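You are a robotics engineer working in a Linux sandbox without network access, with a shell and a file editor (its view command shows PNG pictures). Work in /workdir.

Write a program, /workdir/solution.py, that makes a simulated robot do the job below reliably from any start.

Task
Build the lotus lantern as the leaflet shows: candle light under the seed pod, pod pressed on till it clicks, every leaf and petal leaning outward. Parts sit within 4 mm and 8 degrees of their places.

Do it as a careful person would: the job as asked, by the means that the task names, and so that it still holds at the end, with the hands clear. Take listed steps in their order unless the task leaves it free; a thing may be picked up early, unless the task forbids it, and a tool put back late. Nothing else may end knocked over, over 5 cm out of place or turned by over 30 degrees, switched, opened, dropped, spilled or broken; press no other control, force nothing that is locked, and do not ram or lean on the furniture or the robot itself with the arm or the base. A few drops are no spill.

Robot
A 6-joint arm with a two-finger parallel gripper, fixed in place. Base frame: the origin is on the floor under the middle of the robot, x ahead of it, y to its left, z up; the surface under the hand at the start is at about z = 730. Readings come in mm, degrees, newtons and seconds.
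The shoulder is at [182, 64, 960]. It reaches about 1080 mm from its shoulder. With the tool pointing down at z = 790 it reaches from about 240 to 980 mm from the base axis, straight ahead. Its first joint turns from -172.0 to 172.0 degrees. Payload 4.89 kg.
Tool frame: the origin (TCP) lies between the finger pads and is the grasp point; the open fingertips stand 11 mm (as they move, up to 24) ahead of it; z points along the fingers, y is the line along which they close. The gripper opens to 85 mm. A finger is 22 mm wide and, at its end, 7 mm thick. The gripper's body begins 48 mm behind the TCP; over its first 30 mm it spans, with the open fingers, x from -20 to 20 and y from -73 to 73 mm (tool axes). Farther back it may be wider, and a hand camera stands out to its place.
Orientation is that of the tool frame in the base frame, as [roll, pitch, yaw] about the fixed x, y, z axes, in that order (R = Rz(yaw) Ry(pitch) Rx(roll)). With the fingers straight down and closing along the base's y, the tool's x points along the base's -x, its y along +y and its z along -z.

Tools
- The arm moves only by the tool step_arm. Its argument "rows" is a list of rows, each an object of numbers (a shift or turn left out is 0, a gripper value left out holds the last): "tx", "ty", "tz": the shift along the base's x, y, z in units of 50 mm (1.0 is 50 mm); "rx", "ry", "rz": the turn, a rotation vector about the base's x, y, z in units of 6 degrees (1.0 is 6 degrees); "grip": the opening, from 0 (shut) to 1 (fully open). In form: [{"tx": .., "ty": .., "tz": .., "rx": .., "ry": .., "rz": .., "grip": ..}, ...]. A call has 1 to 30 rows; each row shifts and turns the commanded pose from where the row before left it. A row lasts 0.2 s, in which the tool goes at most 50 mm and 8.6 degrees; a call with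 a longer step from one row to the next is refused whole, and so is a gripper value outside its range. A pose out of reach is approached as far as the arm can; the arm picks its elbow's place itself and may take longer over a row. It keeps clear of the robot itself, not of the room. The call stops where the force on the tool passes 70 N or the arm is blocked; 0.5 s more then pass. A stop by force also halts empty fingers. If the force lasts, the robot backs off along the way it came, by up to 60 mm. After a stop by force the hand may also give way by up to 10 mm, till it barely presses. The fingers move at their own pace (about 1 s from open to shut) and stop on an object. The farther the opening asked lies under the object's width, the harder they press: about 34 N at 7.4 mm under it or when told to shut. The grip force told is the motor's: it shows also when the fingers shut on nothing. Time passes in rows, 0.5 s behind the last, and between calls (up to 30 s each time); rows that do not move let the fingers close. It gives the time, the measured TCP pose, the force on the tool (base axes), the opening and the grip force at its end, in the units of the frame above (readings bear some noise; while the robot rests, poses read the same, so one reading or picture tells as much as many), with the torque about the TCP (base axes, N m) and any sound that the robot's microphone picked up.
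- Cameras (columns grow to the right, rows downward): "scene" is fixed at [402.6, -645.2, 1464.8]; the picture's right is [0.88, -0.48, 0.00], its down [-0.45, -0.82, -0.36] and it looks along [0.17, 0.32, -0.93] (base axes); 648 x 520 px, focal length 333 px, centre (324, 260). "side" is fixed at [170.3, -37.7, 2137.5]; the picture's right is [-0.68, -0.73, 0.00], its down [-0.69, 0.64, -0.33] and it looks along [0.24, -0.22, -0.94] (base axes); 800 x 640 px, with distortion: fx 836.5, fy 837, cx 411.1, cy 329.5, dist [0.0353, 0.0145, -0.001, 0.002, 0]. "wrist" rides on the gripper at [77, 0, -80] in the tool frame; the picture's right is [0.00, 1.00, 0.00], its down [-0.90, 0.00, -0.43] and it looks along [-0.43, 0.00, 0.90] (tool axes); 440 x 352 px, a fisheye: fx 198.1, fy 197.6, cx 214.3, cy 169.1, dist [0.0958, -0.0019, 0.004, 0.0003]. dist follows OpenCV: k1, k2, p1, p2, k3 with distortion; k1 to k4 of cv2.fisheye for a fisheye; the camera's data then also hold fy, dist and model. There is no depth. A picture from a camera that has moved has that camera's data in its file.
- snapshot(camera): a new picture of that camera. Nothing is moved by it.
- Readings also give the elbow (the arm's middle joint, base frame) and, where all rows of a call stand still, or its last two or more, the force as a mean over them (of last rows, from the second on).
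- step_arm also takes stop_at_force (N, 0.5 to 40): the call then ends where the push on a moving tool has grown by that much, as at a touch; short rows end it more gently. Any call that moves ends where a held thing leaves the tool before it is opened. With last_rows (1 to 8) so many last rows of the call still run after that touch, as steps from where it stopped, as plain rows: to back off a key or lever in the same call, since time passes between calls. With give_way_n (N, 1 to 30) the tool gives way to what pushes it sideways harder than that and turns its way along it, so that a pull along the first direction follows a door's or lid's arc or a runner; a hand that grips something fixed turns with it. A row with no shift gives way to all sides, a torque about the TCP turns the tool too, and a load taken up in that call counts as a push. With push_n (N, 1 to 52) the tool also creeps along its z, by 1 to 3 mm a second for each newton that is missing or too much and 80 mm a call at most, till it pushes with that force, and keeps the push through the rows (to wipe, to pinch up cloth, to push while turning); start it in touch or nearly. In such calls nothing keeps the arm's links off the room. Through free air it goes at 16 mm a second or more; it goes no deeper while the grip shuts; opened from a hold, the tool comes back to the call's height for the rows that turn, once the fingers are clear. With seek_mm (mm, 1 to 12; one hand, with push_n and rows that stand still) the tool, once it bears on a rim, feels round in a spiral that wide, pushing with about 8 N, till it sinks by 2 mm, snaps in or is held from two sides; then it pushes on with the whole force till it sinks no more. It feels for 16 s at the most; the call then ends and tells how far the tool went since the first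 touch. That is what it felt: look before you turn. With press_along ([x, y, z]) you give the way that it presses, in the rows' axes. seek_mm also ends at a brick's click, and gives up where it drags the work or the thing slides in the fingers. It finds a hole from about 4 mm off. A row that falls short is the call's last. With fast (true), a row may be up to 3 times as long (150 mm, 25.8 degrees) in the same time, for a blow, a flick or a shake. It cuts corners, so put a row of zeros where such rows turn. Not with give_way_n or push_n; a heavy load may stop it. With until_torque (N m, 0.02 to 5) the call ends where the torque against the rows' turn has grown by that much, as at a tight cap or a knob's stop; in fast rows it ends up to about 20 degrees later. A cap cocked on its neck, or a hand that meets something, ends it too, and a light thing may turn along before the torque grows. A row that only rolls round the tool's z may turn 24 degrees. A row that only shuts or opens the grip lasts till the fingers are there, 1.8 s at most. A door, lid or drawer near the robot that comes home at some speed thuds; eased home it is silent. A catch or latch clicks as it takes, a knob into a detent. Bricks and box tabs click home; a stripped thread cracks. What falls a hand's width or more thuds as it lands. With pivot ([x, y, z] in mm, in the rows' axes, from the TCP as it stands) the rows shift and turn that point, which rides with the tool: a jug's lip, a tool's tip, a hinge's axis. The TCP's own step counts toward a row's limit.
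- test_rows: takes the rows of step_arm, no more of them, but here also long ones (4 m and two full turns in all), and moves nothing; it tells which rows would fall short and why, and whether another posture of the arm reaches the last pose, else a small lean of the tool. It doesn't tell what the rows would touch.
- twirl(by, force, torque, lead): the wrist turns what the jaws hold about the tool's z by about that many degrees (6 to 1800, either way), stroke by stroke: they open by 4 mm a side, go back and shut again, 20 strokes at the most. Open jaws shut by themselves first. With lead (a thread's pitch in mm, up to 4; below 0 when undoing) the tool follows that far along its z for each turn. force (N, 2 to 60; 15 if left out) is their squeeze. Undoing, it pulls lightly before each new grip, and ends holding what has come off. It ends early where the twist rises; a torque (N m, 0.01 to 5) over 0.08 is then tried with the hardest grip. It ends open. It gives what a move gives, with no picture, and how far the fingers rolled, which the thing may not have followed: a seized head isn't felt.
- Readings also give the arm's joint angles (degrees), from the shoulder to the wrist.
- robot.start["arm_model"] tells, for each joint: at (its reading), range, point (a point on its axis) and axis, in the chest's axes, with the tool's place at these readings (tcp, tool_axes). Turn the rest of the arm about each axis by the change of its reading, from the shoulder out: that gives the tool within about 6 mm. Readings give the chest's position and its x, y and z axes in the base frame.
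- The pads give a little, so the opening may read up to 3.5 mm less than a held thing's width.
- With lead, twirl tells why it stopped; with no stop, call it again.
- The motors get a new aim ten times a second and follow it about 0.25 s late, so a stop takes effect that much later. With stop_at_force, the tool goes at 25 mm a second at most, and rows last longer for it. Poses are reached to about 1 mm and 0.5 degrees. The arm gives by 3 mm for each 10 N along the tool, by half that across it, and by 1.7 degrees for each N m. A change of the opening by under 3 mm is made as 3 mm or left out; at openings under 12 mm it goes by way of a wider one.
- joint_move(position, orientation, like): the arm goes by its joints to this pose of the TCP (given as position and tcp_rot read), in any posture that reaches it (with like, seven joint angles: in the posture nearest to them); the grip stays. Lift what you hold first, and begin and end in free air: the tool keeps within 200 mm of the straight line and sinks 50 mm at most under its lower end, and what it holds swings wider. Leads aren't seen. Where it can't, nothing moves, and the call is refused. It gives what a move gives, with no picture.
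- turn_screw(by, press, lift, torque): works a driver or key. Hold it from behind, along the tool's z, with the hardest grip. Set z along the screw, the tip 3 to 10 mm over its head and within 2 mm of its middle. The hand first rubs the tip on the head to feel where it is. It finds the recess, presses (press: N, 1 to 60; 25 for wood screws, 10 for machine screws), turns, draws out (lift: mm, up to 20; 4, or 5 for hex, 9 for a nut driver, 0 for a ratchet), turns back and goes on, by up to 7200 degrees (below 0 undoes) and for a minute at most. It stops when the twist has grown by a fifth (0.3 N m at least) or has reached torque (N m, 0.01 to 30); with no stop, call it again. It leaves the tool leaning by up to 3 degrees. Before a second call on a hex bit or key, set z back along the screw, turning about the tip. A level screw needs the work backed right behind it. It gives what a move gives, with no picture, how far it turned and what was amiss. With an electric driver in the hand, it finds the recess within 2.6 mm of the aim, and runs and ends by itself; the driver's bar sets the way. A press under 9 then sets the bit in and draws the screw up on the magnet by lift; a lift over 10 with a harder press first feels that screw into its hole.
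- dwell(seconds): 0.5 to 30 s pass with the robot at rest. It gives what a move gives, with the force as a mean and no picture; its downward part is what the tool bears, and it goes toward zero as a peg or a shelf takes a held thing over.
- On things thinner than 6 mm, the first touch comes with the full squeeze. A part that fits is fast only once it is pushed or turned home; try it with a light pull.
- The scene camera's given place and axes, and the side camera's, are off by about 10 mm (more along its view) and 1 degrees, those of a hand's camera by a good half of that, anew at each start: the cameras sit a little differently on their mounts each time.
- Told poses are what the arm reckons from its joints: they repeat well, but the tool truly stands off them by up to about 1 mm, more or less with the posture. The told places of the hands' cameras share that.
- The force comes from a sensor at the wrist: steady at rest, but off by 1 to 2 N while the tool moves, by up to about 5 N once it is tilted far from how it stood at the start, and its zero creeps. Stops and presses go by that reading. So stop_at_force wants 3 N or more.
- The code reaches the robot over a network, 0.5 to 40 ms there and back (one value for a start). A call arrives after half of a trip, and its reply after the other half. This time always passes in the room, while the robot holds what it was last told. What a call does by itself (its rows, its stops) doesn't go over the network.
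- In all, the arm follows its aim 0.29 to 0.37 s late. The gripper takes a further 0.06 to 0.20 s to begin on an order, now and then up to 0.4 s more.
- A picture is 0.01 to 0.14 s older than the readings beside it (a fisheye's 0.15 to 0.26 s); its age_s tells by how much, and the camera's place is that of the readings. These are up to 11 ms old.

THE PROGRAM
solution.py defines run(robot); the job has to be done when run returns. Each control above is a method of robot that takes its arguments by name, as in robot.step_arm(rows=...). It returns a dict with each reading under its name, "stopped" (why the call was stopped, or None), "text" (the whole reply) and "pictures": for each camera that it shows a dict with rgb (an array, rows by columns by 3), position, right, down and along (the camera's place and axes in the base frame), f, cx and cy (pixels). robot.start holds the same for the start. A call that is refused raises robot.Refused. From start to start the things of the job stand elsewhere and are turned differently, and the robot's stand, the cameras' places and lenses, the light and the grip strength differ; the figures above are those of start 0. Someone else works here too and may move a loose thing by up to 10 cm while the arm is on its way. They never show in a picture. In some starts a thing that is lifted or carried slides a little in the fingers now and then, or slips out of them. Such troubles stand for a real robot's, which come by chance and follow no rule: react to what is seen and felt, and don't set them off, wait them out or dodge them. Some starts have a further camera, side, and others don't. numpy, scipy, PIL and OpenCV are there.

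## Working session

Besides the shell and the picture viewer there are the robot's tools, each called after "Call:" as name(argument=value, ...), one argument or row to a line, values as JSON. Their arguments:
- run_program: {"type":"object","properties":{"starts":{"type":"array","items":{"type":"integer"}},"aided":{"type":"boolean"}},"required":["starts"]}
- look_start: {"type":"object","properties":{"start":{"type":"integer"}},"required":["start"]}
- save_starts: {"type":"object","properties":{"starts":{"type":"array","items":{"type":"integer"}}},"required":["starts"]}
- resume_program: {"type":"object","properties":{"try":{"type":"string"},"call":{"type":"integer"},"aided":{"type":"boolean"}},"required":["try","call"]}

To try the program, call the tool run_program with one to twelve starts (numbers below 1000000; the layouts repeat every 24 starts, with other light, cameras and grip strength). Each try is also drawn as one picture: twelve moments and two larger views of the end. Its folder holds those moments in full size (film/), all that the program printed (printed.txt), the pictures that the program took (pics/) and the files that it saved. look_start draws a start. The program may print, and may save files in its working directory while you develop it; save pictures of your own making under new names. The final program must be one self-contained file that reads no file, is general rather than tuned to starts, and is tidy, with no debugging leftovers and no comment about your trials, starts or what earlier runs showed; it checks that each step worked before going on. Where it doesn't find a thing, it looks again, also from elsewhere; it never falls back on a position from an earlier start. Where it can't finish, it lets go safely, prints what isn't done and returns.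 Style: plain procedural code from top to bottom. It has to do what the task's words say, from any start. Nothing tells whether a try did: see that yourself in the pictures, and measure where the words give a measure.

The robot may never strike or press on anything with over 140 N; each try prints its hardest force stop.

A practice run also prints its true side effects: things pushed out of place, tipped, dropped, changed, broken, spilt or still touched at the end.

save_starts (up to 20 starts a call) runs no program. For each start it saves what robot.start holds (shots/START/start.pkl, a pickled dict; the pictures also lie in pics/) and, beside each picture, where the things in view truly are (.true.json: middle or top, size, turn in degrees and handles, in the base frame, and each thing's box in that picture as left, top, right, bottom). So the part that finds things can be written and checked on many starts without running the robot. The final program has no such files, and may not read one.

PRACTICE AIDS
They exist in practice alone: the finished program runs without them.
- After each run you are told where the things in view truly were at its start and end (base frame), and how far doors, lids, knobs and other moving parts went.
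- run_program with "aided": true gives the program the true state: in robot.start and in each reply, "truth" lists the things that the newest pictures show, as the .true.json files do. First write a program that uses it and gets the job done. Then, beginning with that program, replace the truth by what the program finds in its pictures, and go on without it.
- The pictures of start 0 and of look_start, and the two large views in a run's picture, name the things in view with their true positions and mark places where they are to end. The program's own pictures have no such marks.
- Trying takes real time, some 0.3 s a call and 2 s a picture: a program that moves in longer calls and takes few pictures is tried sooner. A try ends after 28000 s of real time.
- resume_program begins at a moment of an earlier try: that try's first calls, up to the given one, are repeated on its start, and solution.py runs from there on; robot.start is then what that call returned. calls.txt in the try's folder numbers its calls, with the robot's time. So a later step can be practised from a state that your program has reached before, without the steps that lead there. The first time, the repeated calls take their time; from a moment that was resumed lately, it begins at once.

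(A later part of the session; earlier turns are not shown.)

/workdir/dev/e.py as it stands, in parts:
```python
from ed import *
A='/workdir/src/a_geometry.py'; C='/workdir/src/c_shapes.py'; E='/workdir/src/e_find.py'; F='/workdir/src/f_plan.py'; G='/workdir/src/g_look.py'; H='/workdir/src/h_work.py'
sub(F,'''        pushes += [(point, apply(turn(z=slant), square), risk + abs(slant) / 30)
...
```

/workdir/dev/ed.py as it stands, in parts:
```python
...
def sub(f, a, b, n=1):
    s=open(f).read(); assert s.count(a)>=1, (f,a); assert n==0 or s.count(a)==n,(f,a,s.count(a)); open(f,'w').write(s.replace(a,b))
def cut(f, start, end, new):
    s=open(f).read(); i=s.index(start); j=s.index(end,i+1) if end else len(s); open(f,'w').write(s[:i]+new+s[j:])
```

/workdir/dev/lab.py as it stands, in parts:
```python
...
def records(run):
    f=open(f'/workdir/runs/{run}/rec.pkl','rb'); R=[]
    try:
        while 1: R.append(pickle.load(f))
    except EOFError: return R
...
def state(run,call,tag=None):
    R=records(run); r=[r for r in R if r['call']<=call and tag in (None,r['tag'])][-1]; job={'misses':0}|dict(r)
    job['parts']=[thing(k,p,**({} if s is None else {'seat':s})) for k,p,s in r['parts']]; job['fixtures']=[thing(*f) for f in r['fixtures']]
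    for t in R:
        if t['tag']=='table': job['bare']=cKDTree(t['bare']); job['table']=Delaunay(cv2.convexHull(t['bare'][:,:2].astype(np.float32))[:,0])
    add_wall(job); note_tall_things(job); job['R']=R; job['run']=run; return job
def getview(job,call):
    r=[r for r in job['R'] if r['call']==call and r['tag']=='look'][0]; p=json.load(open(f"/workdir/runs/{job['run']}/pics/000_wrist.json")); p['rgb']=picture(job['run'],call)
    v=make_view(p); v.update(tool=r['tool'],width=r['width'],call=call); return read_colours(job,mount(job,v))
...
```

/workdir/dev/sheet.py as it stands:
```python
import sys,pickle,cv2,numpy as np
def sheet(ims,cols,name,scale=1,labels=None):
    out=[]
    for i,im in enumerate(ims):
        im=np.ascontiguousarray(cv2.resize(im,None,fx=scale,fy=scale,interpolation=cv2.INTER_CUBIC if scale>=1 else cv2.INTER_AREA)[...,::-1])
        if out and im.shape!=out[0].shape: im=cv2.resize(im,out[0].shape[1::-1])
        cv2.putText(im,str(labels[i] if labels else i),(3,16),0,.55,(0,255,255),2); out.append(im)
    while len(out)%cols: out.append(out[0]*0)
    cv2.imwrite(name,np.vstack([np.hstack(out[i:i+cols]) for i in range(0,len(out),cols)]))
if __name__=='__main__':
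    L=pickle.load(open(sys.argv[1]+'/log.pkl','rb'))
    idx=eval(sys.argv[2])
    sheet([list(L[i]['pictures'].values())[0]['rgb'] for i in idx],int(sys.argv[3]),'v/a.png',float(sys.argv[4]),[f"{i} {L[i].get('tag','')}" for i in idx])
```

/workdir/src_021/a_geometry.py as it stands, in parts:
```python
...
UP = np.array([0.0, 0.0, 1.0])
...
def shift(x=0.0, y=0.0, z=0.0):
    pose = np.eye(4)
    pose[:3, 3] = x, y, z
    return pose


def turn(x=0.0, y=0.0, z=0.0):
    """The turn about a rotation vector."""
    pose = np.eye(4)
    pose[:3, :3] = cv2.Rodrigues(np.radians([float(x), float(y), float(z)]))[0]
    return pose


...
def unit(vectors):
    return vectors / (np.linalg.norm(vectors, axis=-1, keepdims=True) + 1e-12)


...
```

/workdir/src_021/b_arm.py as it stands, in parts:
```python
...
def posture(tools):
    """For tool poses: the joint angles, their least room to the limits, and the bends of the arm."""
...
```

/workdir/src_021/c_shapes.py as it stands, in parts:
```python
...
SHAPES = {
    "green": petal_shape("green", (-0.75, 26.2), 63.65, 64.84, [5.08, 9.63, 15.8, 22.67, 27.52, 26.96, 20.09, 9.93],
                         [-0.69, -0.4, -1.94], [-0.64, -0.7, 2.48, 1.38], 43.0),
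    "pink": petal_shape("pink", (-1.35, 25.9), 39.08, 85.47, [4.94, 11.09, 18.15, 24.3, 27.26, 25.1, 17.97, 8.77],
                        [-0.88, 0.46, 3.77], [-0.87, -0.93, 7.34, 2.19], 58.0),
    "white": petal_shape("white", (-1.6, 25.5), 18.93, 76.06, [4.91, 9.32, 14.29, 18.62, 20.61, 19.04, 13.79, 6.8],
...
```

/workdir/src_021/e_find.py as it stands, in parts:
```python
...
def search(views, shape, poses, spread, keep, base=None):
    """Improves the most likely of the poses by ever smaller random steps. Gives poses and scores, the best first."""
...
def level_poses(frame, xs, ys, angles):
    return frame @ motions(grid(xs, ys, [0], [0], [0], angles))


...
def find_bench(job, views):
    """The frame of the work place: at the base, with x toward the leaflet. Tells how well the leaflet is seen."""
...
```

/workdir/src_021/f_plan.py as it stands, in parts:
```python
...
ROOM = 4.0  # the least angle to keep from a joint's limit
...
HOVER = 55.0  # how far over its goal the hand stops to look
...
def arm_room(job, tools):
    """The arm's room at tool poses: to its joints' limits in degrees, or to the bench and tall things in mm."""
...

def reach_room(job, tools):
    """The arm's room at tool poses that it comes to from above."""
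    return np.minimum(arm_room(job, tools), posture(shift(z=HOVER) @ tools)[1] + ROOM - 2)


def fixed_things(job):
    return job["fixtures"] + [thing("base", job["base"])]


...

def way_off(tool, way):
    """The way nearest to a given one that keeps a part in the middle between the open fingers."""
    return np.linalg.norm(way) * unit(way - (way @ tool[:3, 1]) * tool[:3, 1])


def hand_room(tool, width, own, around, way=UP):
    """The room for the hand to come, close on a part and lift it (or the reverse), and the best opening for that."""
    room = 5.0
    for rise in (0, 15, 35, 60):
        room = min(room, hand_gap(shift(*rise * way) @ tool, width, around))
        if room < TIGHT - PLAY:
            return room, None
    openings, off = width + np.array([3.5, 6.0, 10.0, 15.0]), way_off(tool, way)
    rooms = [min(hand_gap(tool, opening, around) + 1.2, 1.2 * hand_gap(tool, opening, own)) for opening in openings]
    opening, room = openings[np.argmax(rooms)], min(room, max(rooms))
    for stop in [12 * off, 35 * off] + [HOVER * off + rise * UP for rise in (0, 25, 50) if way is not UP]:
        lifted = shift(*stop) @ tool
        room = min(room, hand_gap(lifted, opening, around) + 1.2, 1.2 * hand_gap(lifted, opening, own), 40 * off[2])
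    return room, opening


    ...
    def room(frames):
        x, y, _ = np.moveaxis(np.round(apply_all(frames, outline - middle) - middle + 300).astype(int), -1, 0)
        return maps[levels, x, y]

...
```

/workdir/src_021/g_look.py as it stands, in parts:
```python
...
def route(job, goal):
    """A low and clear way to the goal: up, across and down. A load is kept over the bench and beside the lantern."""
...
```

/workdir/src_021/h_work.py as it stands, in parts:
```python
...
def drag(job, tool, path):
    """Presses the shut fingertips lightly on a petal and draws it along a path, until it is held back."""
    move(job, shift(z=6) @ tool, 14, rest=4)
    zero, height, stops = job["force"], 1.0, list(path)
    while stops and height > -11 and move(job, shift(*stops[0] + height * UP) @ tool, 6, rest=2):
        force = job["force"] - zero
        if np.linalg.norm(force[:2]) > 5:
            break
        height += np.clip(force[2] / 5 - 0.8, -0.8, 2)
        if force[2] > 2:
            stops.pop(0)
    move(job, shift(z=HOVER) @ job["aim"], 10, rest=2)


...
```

```bash
cd /workdir; for s in 348 352 355; do echo == $s; grep -A3 "TASK.*push" runs/021_start$s/out.txt | grep -v "approach\|^--" | sed 's/ gone .*//; s/ cpu.*//' | cut -c11-130 | paste -sd' ' | sed 's/TASK/\nTASK/g' | cut -c1-220; done
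```

```text
== 348
 
TASK pink(99,134,z11 r740 t58) push [-18. -33.] n8 lean2 m1.87   pushed at 0.0 load 0.0 went 38 of 38   parts 20 new ['pink(92,124,z8 r737 t58) 1.90']  
TASK pink(92,124,z8 r737 t58) pushD [ 14. -36.] n8 lean2 m1.90   dragged at -5.2 left 0 of 8 [-1.1  1.2  2. ]   parts 20 new ['pink(97,118,z8 r744 t58) 1.92']  
TASK white(59,-394,z6 r999 t72) push [-56.  23.] n13 lean27 m1.88   pushed at 0.0 load -0.5 went 61 of 61   parts 20 new ['white(38,-395,z6 r986 t72) 1.72']  
TASK white(225,-245,z5 r1025 t71) pushD [-46.  49.] n13 lean27 m1.67   dragged at -11.4 left 6 of 13 [-0.2 -0.5  0.3]   parts 20 new ['white(207,-240,z6 r1007 t72) 1.58']  
TASK white(207,-240,z6 r1007 t72) pushD [-15.   7.] n5 lean28 m1.58   dragged at -6.5 left 0 of 5 [ 2.2 -0.7  3.6]   parts 20 new ['white(199,-238,z6 r999 t72) 1.56']  
TASK white(199,-238,z6 r999 t72) push [ 15. -89.] n19 lean38 m1.68   pushed at 0.0 load 0.2 went 33 of 90   parts 20 new ['white(209,-257,z6 r1019 t73) 1.89']  
TASK white(209,-257,z5 r1019 t72) push [-52.  70.] n19 lean46 m1.82   pushed at 0.0 load 0.8 went 29 of 87   parts 20 new ['white(199,-243,z6 r1002 t72) 1.74']  
TASK white(199,-243,z6 r1002 t72) push [-66.  60.] n19 lean38 m1.74   pushed at 0.0 load 0.9 went 43 of 89   parts 20 new ['white(187,-245,z4 r994 t67) 1.44']  
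TASK white(187,-245,z5 r993 t66) push [-47.  20.] n8 lean28 m1.42   pushed at 0.0 load 0.2 went 24 of 51   parts 20 new ['white(171,-244,z5 r981 t66) 1.41']  
TASK white(171,-244,z5 r981 t66) push [-40.  71.] n19 lean27 m1.41   pushed at 0.0 load 0.0 went 14 of 82  
TASK white(171,-243,z5 r980 t64) pushD [-33. -87.] n19 lean28 m1.37   dragged at -4.5 left 0 of 19 [1.9 2.1 4.3]   parts 20 new ['white(146,-311,z6 r1003 t71) 1.68']  
TASK white(146,-311,z6 r1003 t71) push [-74. -12.] n19 lean27 m1.68   pushed at 0.0 load 0.5 went 39 of 75   parts 20 new ['white(133,-317,z4 r997 t73) 1.68']  
TASK white(133,-317,z4 r997 t73) push [-48.  -9.] n13 lean27 m1.68   pushed at 0.0 load 0.7 went 49 of 49   parts 20 new ['white(115,-313,z5 r981 t72) 1.73']  
TASK white(115,-313,z5 r981 t72) push [-46. -78.] n19 lean28 m1.73   pushed at 0.0 load 0.5 went 90 of 90   parts 20 new ['white(67,-329,z6 r957 t72) 1.77']
== 352
 
TASK white(-14,-135,z6 r776 t71) pushD [-86.  36.] n19 lean2 m1.71   dragged at -9.8 left 0 of 19 [ 1.5 -0.3  2.8]  
TASK white(-20,-135,z7 r770 t71) pushD [-86.  36.] n19 lean2 m1.69   dragged at -9.7 left 0 of 19 [ 3.3 -0.9  4.6]   parts 20 new ['white(-30,-132,z6 r761 t71) 1.61']  
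TASK white(-30,-132,z6 r761 t71) pushD [-86.  36.] n19 lean2 m1.84   dragged at -10.4 left 0 of 19 [ 1.9 -0.6  3.1]   parts 20 new ['white(-65,-117,z6 r724 t71) 1.78']  
TASK white(162,-214,z6 r968 t71) pushD [-13.  92.] n19 lean15 m1.68   dragged at -10.3 left 0 of 19 [ 0.4 -3.3  4.2]   parts 20 new ['white(159,-186,z6 r951 t71) 1.57']  
TASK white(159,-186,z6 r951 t71) pushD [-12.  62.] n13 lean15 m1.70   dragged at -9.7 left 0 of 13 [0.2 0.4 3.6]   parts 20 new ['white(159,-168,z6 r943 t72) 1.62']  
TASK white(159,-168,z6 r943 t72) push [-20.  60.] n13 lean27 m1.62   pushed at 0.0 load 0.2 went 63 of 63   parts 20 new ['white(138,-113,z6 r898 t71) 1.73']
== 355
 
TASK green(89,-415,z12 r1064 t43) pushD [-36.  86.] n19 lean46 m1.63   dragged at -11.6 left 15 of 19 [-0.4  0.2  0.8]   parts 20 new ['green(94,-418,z13 r1069 t43) 1.56']  
TASK green(93,-417,z14 r1068 t43) pushD [-36.  86.] n19 lean46 m1.62   dragged at -11.3 left 14 of 19 [-0.1 -0.2  2.5]  
TASK green(95,-416,z14 r1069 t42) pushD [-36.  86.] n19 lean46 m1.59   dragged at -11.1 left 15 of 19 [-0.8 -1.2  1.9]  
TASK green(96,-413,z14 r1067 t43) pushD [-24.  58.] n13 lean46 m1.62   dragged at -11.3 left 9 of 13 [ 0.5 -0.1  1.3]  
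TASK green(96,-411,z14 r1066 t43) pushD [-24.  58.] n13 lean46 m1.60   dragged at -11.1 left 7 of 13 [0.4 0.5 0.7]  
TASK green(96,-409,z13 r1065 t43) carry c9.8 w57 o72 lean49 t11 m1.66  
TASK green(112,-405,z14 r1073 t43) pushD [24. 58.] n13 lean46 m1.75   dragged at -11.5 left 4 of 13 [-0.1 -0.1  1.1]   parts 20 new ['green(125,-388,z14 r1071 t43) 1.60']
```

```bash
cd /workdir; sed -n '1090,1094p' runs/021_start345/calls.txt | cut -c1-300; sed -n '224,226p;231,233p' runs/021_start355/calls.txt | cut -c1-400; cat runs/021_start345/printed.txt; cd dev; cat > t81.py <<'E'
from lab import *
run='021_start355'
for call in (223,231):
    job=state(run,call,'task'); job['load']=None; pl=job['plan']; goal=shift(*HOVER*way_off(pl['tool'],pl['way']))@pl['tool']
    P=np.array(route(job,goal)); A,room,_=posture(P); print(len(P),'start',posture(job['aim'])[0])
    for i in range(len(P)):
        if room[i]<8 or i in(13,30): print(i+1,P[i,:3,3].round(),A[i].round(),room[i].round(1))
E
python3 t81.py; awk 'length>130{print FILENAME": "FNR": "length}' ../src/*.py; awk 'length>120' ../src/*.py | wc -l
```

```text
1090 1540.7 s step_arm
1091 1540.7 s snapshot
1092 1542.5 s step_arm
1093 1544.5 s step_arm
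1094 1544.5 s snapshot
224 325.2 s step_arm
225 326.1 s step_arm
226 328.5 s step_arm
231 333.3 s snapshot
232 337.1 s step_arm
233 339.2 s step_arm
The lantern is built.
32 start [-39.25  45.98  77.16 139.24  94.89 100.91]
14 [ 771. -414.  844.] [-35.  54.  58. 115. 107.   2.] 51.4
30 [ 799. -411.  844.] [ -30.   77.   11.   72.  119. -117.] 5.2
31 [ 810. -416.  829.] [ -30.   83.    0.   68.  119. -117.] -12.2
32 [ 821. -420.  814.] [ -30.   84.    0.   69.  119. -117.] -22.7
15 start [-42.72  61.73  40.04  98.79  77.45 -39.93]
13 [ 799. -411.  844.] [-30.  77.  11.  72. 119.  62.] 4.5
14 [ 810. -416.  829.] [-30.  83.   0.  67. 119.  63.] -12.7
15 [ 821. -420.  814.] [-30.  84.   0.  69. 119.  63.] -23.1
../src/e_find.py: 208: 133
../src/f_plan.py: 134: 135
../src/f_plan.py: 138: 138
../src/f_plan.py: 140: 137
../src/f_plan.py: 158: 134
../src/f_plan.py: 159: 135
../src/f_plan.py: 400: 132
../src/f_plan.py: 459: 131
../src/f_plan.py: 463: 137
../src/g_look.py: 113: 131
../src/h_work.py: 113: 132
72
```

```bash
cd /workdir/dev; python3 - <<'E'
from ed import *
f='/workdir/src/f_plan.py'; h='/workdir/src/h_work.py'
cut(f,'def way_off','def hand_room','')
cut(f,'def reach_room','def fixed_things','''def way_off(tools, way):
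    """The way nearest to a given one that keeps a part in the middle between the open fingers."""
    across = tools[..., :3, 1]
    return np.linalg.norm(way) * unit(way - (across @ way)[..., None] * across)


def reach_room(job, tools):
    """The arm's room at tool poses that it comes to and leaves from above, with and without a part."""
    hovers = np.array([shift(z=HOVER) @ tools, tools])
    hovers[1, ..., :3, 3] += HOVER * way_off(tools, UP)
    return np.minimum(arm_room(job, tools), posture(hovers)[1].min(0) + ROOM - 2)


''')
sub(h,'height > -11 and','height > -18 and')
E
cat > t82.py <<'E'
from lab import *
for d in sorted(glob.glob('/workdir/runs/021_start*')):
    run=os.path.basename(d); C=[r['call'] for r in records(run) if r['tag']=='look']; job=state(run,60); V=[getview(job,c) for c in C[:3]]
    a=find_bench(job,V); b=job['bench']
    poses=np.vstack([level_poses(b@turn(z=angle),np.arange(100,320,12),np.arange(-120,121,30),[0]) for angle in range(48,313,6)])
    print(run,'%.2f wrong %.2f'%(a,search(V,SHAPES['leaflet'],poses,(5,12,0,0,0,2),3)[1][0]))
E
python3 t82.py; cd ..; python3 - <<'E'
import ast,glob,re
s=''.join(open(f).read() for f in sorted(glob.glob('src/*.py'))); t=ast.parse(s)
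loads={n.id for n in ast.walk(t) if isinstance(n,ast.Name) and isinstance(n.ctx,ast.Load)}
for n in t.body:
    if isinstance(n,ast.FunctionDef):
        if n.name not in loads: print('unused func',n.name)
        L={m.id for m in ast.walk(n) if isinstance(m,ast.Name) and isinstance(m.ctx,ast.Load)}
        S={m.id for m in ast.walk(n) if isinstance(m,ast.Name) and isinstance(m.ctx,ast.Store)}|{a.arg for a in n.args.args}
        if S-L-{'_'}: print(n.name,S-L-{'_'})
    elif isinstance(n,ast.Assign):
        for m in ast.walk(n):
            if isinstance(m,ast.Name) and isinstance(m.ctx,ast.Store) and m.id not in loads: print('unused',m.id)
for k in set(re.findall(r'"([a-z ]+)"',s)):
    if s.count('"%s"'%k)==1 and k+'=' not in s: print('once',k,end='; ')
E
echo; awk 'length>120{print substr(FILENAME,5,1) FNR ":" $0}' src/*.py
```

```text
021_start339 0.76 wrong 0.24
021_start340 0.78 wrong 0.21
021_start345 0.72 wrong 0.26
021_start346 0.70 wrong 0.22
021_start348 0.67 wrong 0.23
021_start352 0.70 wrong 0.28
021_start354 0.76 wrong 0.25
021_start355 0.75 wrong 0.19
021_start356 0.77 wrong 0.24
021_start357 0.72 wrong 0.25
refine {'sorts'}
unused func run
once cy; once xyz; once tx; once fy; once click; once out of reach; once ry; once down; once model; once ij; once right; once rz; once cx; once mean force; once side; once stopped; once tz; once along; once snap; once rx; 
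c81:    face = np.vstack([grid(TAB[:1], [-TAB[1], TAB[1]], np.linspace(2, 20, 6)), grid(TAB[:1], [-4.5, -1.5, 1.5, 4.5], [0])])
c84:            "overturned": turn(y=-90 - lean), "flips": [about(middle, turn(*180 * blade[:3, axis])) for axis in (2, 0, 1)],
c97:    """A round part that stands on its frame's origin: a body and a top, each by its radius and the height of its end."""
c103:                        (colour, -0.8, np.vstack([circle(radius + 5, -2, 10), circle(widest + 5, grip_height + 6, 10)]))]}
c122:        return np.vstack([circle(r + extra, 32, int(6.3 * r / pitch)) + (x, 0, 0) for x, r in ((-79, 69), (-79, 40), (79, 56))])
c125:            "cloud": np.vstack([block((-152, -31, 0), (152, 31, 34), 4.0), hoops(4, 2.5) + 2 * UP, hoops(4, 2.5) - 3 * UP]),
c135:                          grid([0], [inset - half, half - inset], np.linspace(20, 140, 5))]) for inset in (4, 20, -4, -20)]
c158:                points.append(apply(mouth, [(x, -.6 * y, 0), (x, 0, 0), (x, .6 * y, 0), (-.3 * x, y, 0), (.3 * x, y, 0)]))
e14:    colours = [sample(view["rgb"], project(view, spots))[sample(view["clear"], project(view, spots)) > 0] for view in views]
e70:    """How unlikely it is that a part rests like that: sunk into the bench, in the air beside the lantern, or oddly tipped."""
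e71:    lowest = apply_all(poses, np.vstack([hull[::1 + len(hull) // 16] for hull in shape["hulls"]]))[..., 2].min(1) - TABLE
e74:    return ramp(lowest, -1, -40) + 0.04 * ramp(lowest, 2, 12) + aside * ramp(lowest, 16, 200) + 0.08 * ramp(upright, 1, 0)
e193:        lines = {"solid": np.hstack([each[:, beside(view, each[0], other, 1)] for each, other in zip(outlines, hulls[::-1])])}
e208:    both = np.sqrt(np.linalg.norm(outer, axis=2) * 0.3 + paler) + ramp(wire, 1, 1.25) * np.sqrt(np.linalg.norm(inner, axis=2) * 0.11)
e212:              "rib": 0.4 * (np.linalg.norm(2 * colours(0) - left - right, axis=2) - np.linalg.norm(left - right, axis=2))}
e220:    """Fits a part's edges to the pictures. Gives its pose and the share of its edges that are seen where they belong."""
e298:    """Whether a find may be a leaflet's edge or drawing, which can pass for a white petal, or is faint and rests on nothing."""
e307:    """The best fit of a part near a place. At the lantern or when being thorough, a poor fit is tried again with more care."""
e325:    possible = (job["table"].find_simplex(cells[..., :2]) >= 0) & (np.linalg.norm(cells[..., :2] - AXIS[:2], axis=-1) > 260)
f37:    return np.minimum(apply_all(tools, body)[..., 2].min(-1), apply_all(tools, CAMERA_BALLS)[..., 2].min(-1) - 32) - TABLE
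f44:    spots = np.concatenate([links[..., 1:, :] + share * (links[..., :-1, :] - links[..., 1:, :]) for share in (0, .2, .5)], -2)
f122:    others, offset = [each for each in around if each["kind"] in COUNTS], (part["centre"] - job["base"][:3, 3]) * (1, 1, 0)
f129:                if not covered(part["cloud"] + UP, around, way) and not covered(part["cloud"] + HOVER * way, others, UP):
f139:    """Ways to close on an outline about along a frame's y: tool poses in the part's frame, widths, and how poor each is."""
f142:    tools = frame @ motions(np.outer(180 - tilt, axes[4])) @ motions(np.outer(roll, axes[3])) @ motions(np.outer(side + skew, axes[5]))
f146:    tools[:, :3, 3] = np.einsum("nij,nj->ni", tools[:, :3, :3], middle + np.c_[offset, 0 * depth, ahead + depth - finger_tip(2 * across)])
f148:    poor = flaw - 0.6 + 6 / np.clip(margin - 1, 2, depth) + 3.5 / depth + 0.05 * np.abs(offset) + slant ** 2 * across / 4000 + side / 450
f162:    families = [grip_family(widest, square, 0, [0, -7, 7], [0], [0, -2, 2, -4, 4, -5.5, 5.5, -7, 7], [2.5, 3.3, 4.2, 5.5, 7]),
f164:    families += [grip_family(rim, turn(*sign * angle * normal), 0.7, np.arange(-16, 17, 8), [0], [0, -3, 3, -6, 6], [3, 6])
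f166:    families += [grip_family(z * UP + TAB[1] * sides, square, 0.5, np.arange(-30, 31, 15), [0], [0], [2.5, 4, 6]) for z in (1, 7, 13)]
f167:    pinches = [(shape["grip"] + normal + (shape["width"] / 2 - 4) * side, shape["blade"] @ flat) for side in sides] + [(11 * UP, flat)]
f168:    families += [grip_family(point + apply(frame, TAB[0] * sides), frame, 2, np.arange(-24, 25, 12), [0], [0], [2.5, 6, 11])
f185:    """How awkward tool poses are: infinite where the hand plainly has no room, and at least beyond where the arm hasn't."""
f194:    costs[fit] = (leaning(tools[fit]) / 45) ** 3 + np.where(room > ROOM, 1.5 * ramp(room, 20, ROOM), beyond + (ROOM - room) / 8)
f244:    end_costs = grip_costs(job, tools[1], widths, tree_near(around, goals[0, :3, 3], 230)) + np.reshape(goal_costs, (-1, 1))
f296:    costs += 12 * np.maximum(85 - room, 0) + np.interp(reach, [200, 320, 440, 740, 900, 1200], [3000, 600, 0, 0, 900, 9000])
f312:    return np.reshape([level_poses(shift(*place), [0], [0], np.arange(0, 360, 30)) for place in places], (-1, 4, 4)) @ attitude
f316:    """Ways to lay a part down on the bare bench, the best first: each has poses, and how unhandy they are for the next grip.
f318:    A petal that lies overturned or on edge can't be laid flat at once; it is stood up so that it tips over the right way.
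f360:    """For each height, a map in mm from a corner: how far each spot is from what stands there, and below zero inside it."""
f388:    """Points in the hollow of a petal that lies flat on the bench, and ways to drag it by them. Downhill, fingers slip."""
f402:    shape, (points, ways, risks, sorts) = SHAPES[part["kind"]], map(np.array, zip(*ways_to_push(part) + ways_to_drag(part)))
f403:    middle, outline = apply(part["pose"], 0.7 * shape["centre"]), apply(part["pose"], np.vstack([shape["rim"][0], shape["tab"][0]]))
f412:    steps = 5 * np.c_[ways, np.degrees(spins)] / np.linalg.norm(ways + np.cross(spins, points - middle), axis=1, keepdims=True)
f414:    steps = [motions(step + np.c_[np.outer(aside, np.cross(UP, way)), np.outer(twist, UP)]) for step, way in zip(steps, ways)]
f428:            courses += [(points[k], np.array(frames)[:, k] @ shift(*-middle), risks[k], sorts[k]) for k in np.flatnonzero(going)]
f436:    costs = np.array([grip_costs(job, pose @ grips[some], widths[some] + 4, obstacles, 3.0) + poor[some] for pose in poses])
f444:    """Poses of the shut hand, leaning and turned every way, that put the lowest part of its fingertips at the origin."""
f447:    tools = motions(np.outer(toward, axes[5])) @ motions(np.outer(180 + lean, axes[4])) @ motions(np.outer(spin, axes[5]))
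f462:    costs += np.repeat(5 / depths, len(FINGERTIP_POSES)) + 0.5 * np.abs(tools[:, 2, 0] * tools[:, 2, 1]) + tried_before(job, tools)
f466:        if tool is not None and arm_room(job, tool) > ROOM - 2 and all(hand_gap(shift(*stop) @ tool, 0.0, cloud) > 1.2 for stop in path):
f480:    """The best way to push or drag a lying petal to where it is easier to take, or None. The plan tells by how much it is."""
g5:HAND_BALLS = np.vstack([grid([0], [-47, -24, 0, 24, 47], [8, -14], [16]), grid([0], [-56, -20, 20, 56], [-40, -70], [24]),
g70:    spin, down, aside, farther, swerve = grid(np.arange(0, 360, 20), [2, 14, 24], [-22, 0, 22], [1, 1.15, 1.4, 1.7, 2.2],
g113:            far.append(look_at(job, place + apply(turn(z=facing), (0, side, 0)), apply(turn(z=facing), (0.25, 0, 1)), 435, facing))
g126:    views = [look_at(job, apply(bench, (x - stagger, y - stagger, 0)), UP - 0.25 * bench[:3, 0], 300, heading(-bench[:3, 0]))
g156:    merit = quality + max(likeness(views, shape, pose[None])[0] - oddness(shape, pose[None], job["base"])[0], quality - 0.4)
g240:        points, rates, misses, weights = (np.concatenate(each) for each in zip(*[rim_edges(view, base, reach) for view in views]))
g262:    """Fits the held part's pose in the hand to a picture, if that beats the known pose by the margin. Gives the quality.
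g279:        starts = {*np.argsort(-scores)[:5], *[(scores + (steps[:, 4] == pitch)).argmax() for pitch in (-16, -8, 0, 8, 16)]}
g280:        fits += [refine(job, [view], kind, poses[start], others, (5.0, 4.0, 3.0, 2.0, 1.5, 1.5), 0.6 * prior) for start in starts]
h95:    """Where to lay the held part, and the opening to let it go: on a free spot of the bench, or else back where it was."""
h113:        lowest = np.vstack([apply(job["aim"] @ job["load"][1], cloud), finger_ends(job["aim"], np.array(job["width"]))])[:, 2].min()
h124:    The places in line with the arm are the hardest to get at, above all on its side. They cost least, to be filled first.
h126:    free = [(number, spin) for number in free_seats(job, kind) for spin in ([0] if kind in RINGS else range(0, 360, 30))]
h250:    """Looks the lantern over; parts that are seen not to be in their places count as loose. Tells whether all are right."""
h290:    """The way to take a part: to fit it straight away if that goes well enough, else to lay it ready. None if neither goes."""
h301:    """The parts that lie close to a part or hinder its best grip: loose ones, and seated ones of the kinds to be lifted."""
h328:    """The best of parts and plans when none is easy: a push that helps, else the least poor grip, else any push. Or None."""
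h336:    return min(poor, key=lambda task: task[1]["cost"], default=max(pushes, key=lambda task: task[1]["gain"], default=None))
h340:    """The petal to take out of the lantern to get at a point, with its plan: of the ring fitted last, and near it. Or None."""
h341:    for part in sorted(seated_petals(job), key=lambda part: (RINGS[part["kind"]][1], np.linalg.norm(part["centre"] - point))):
```

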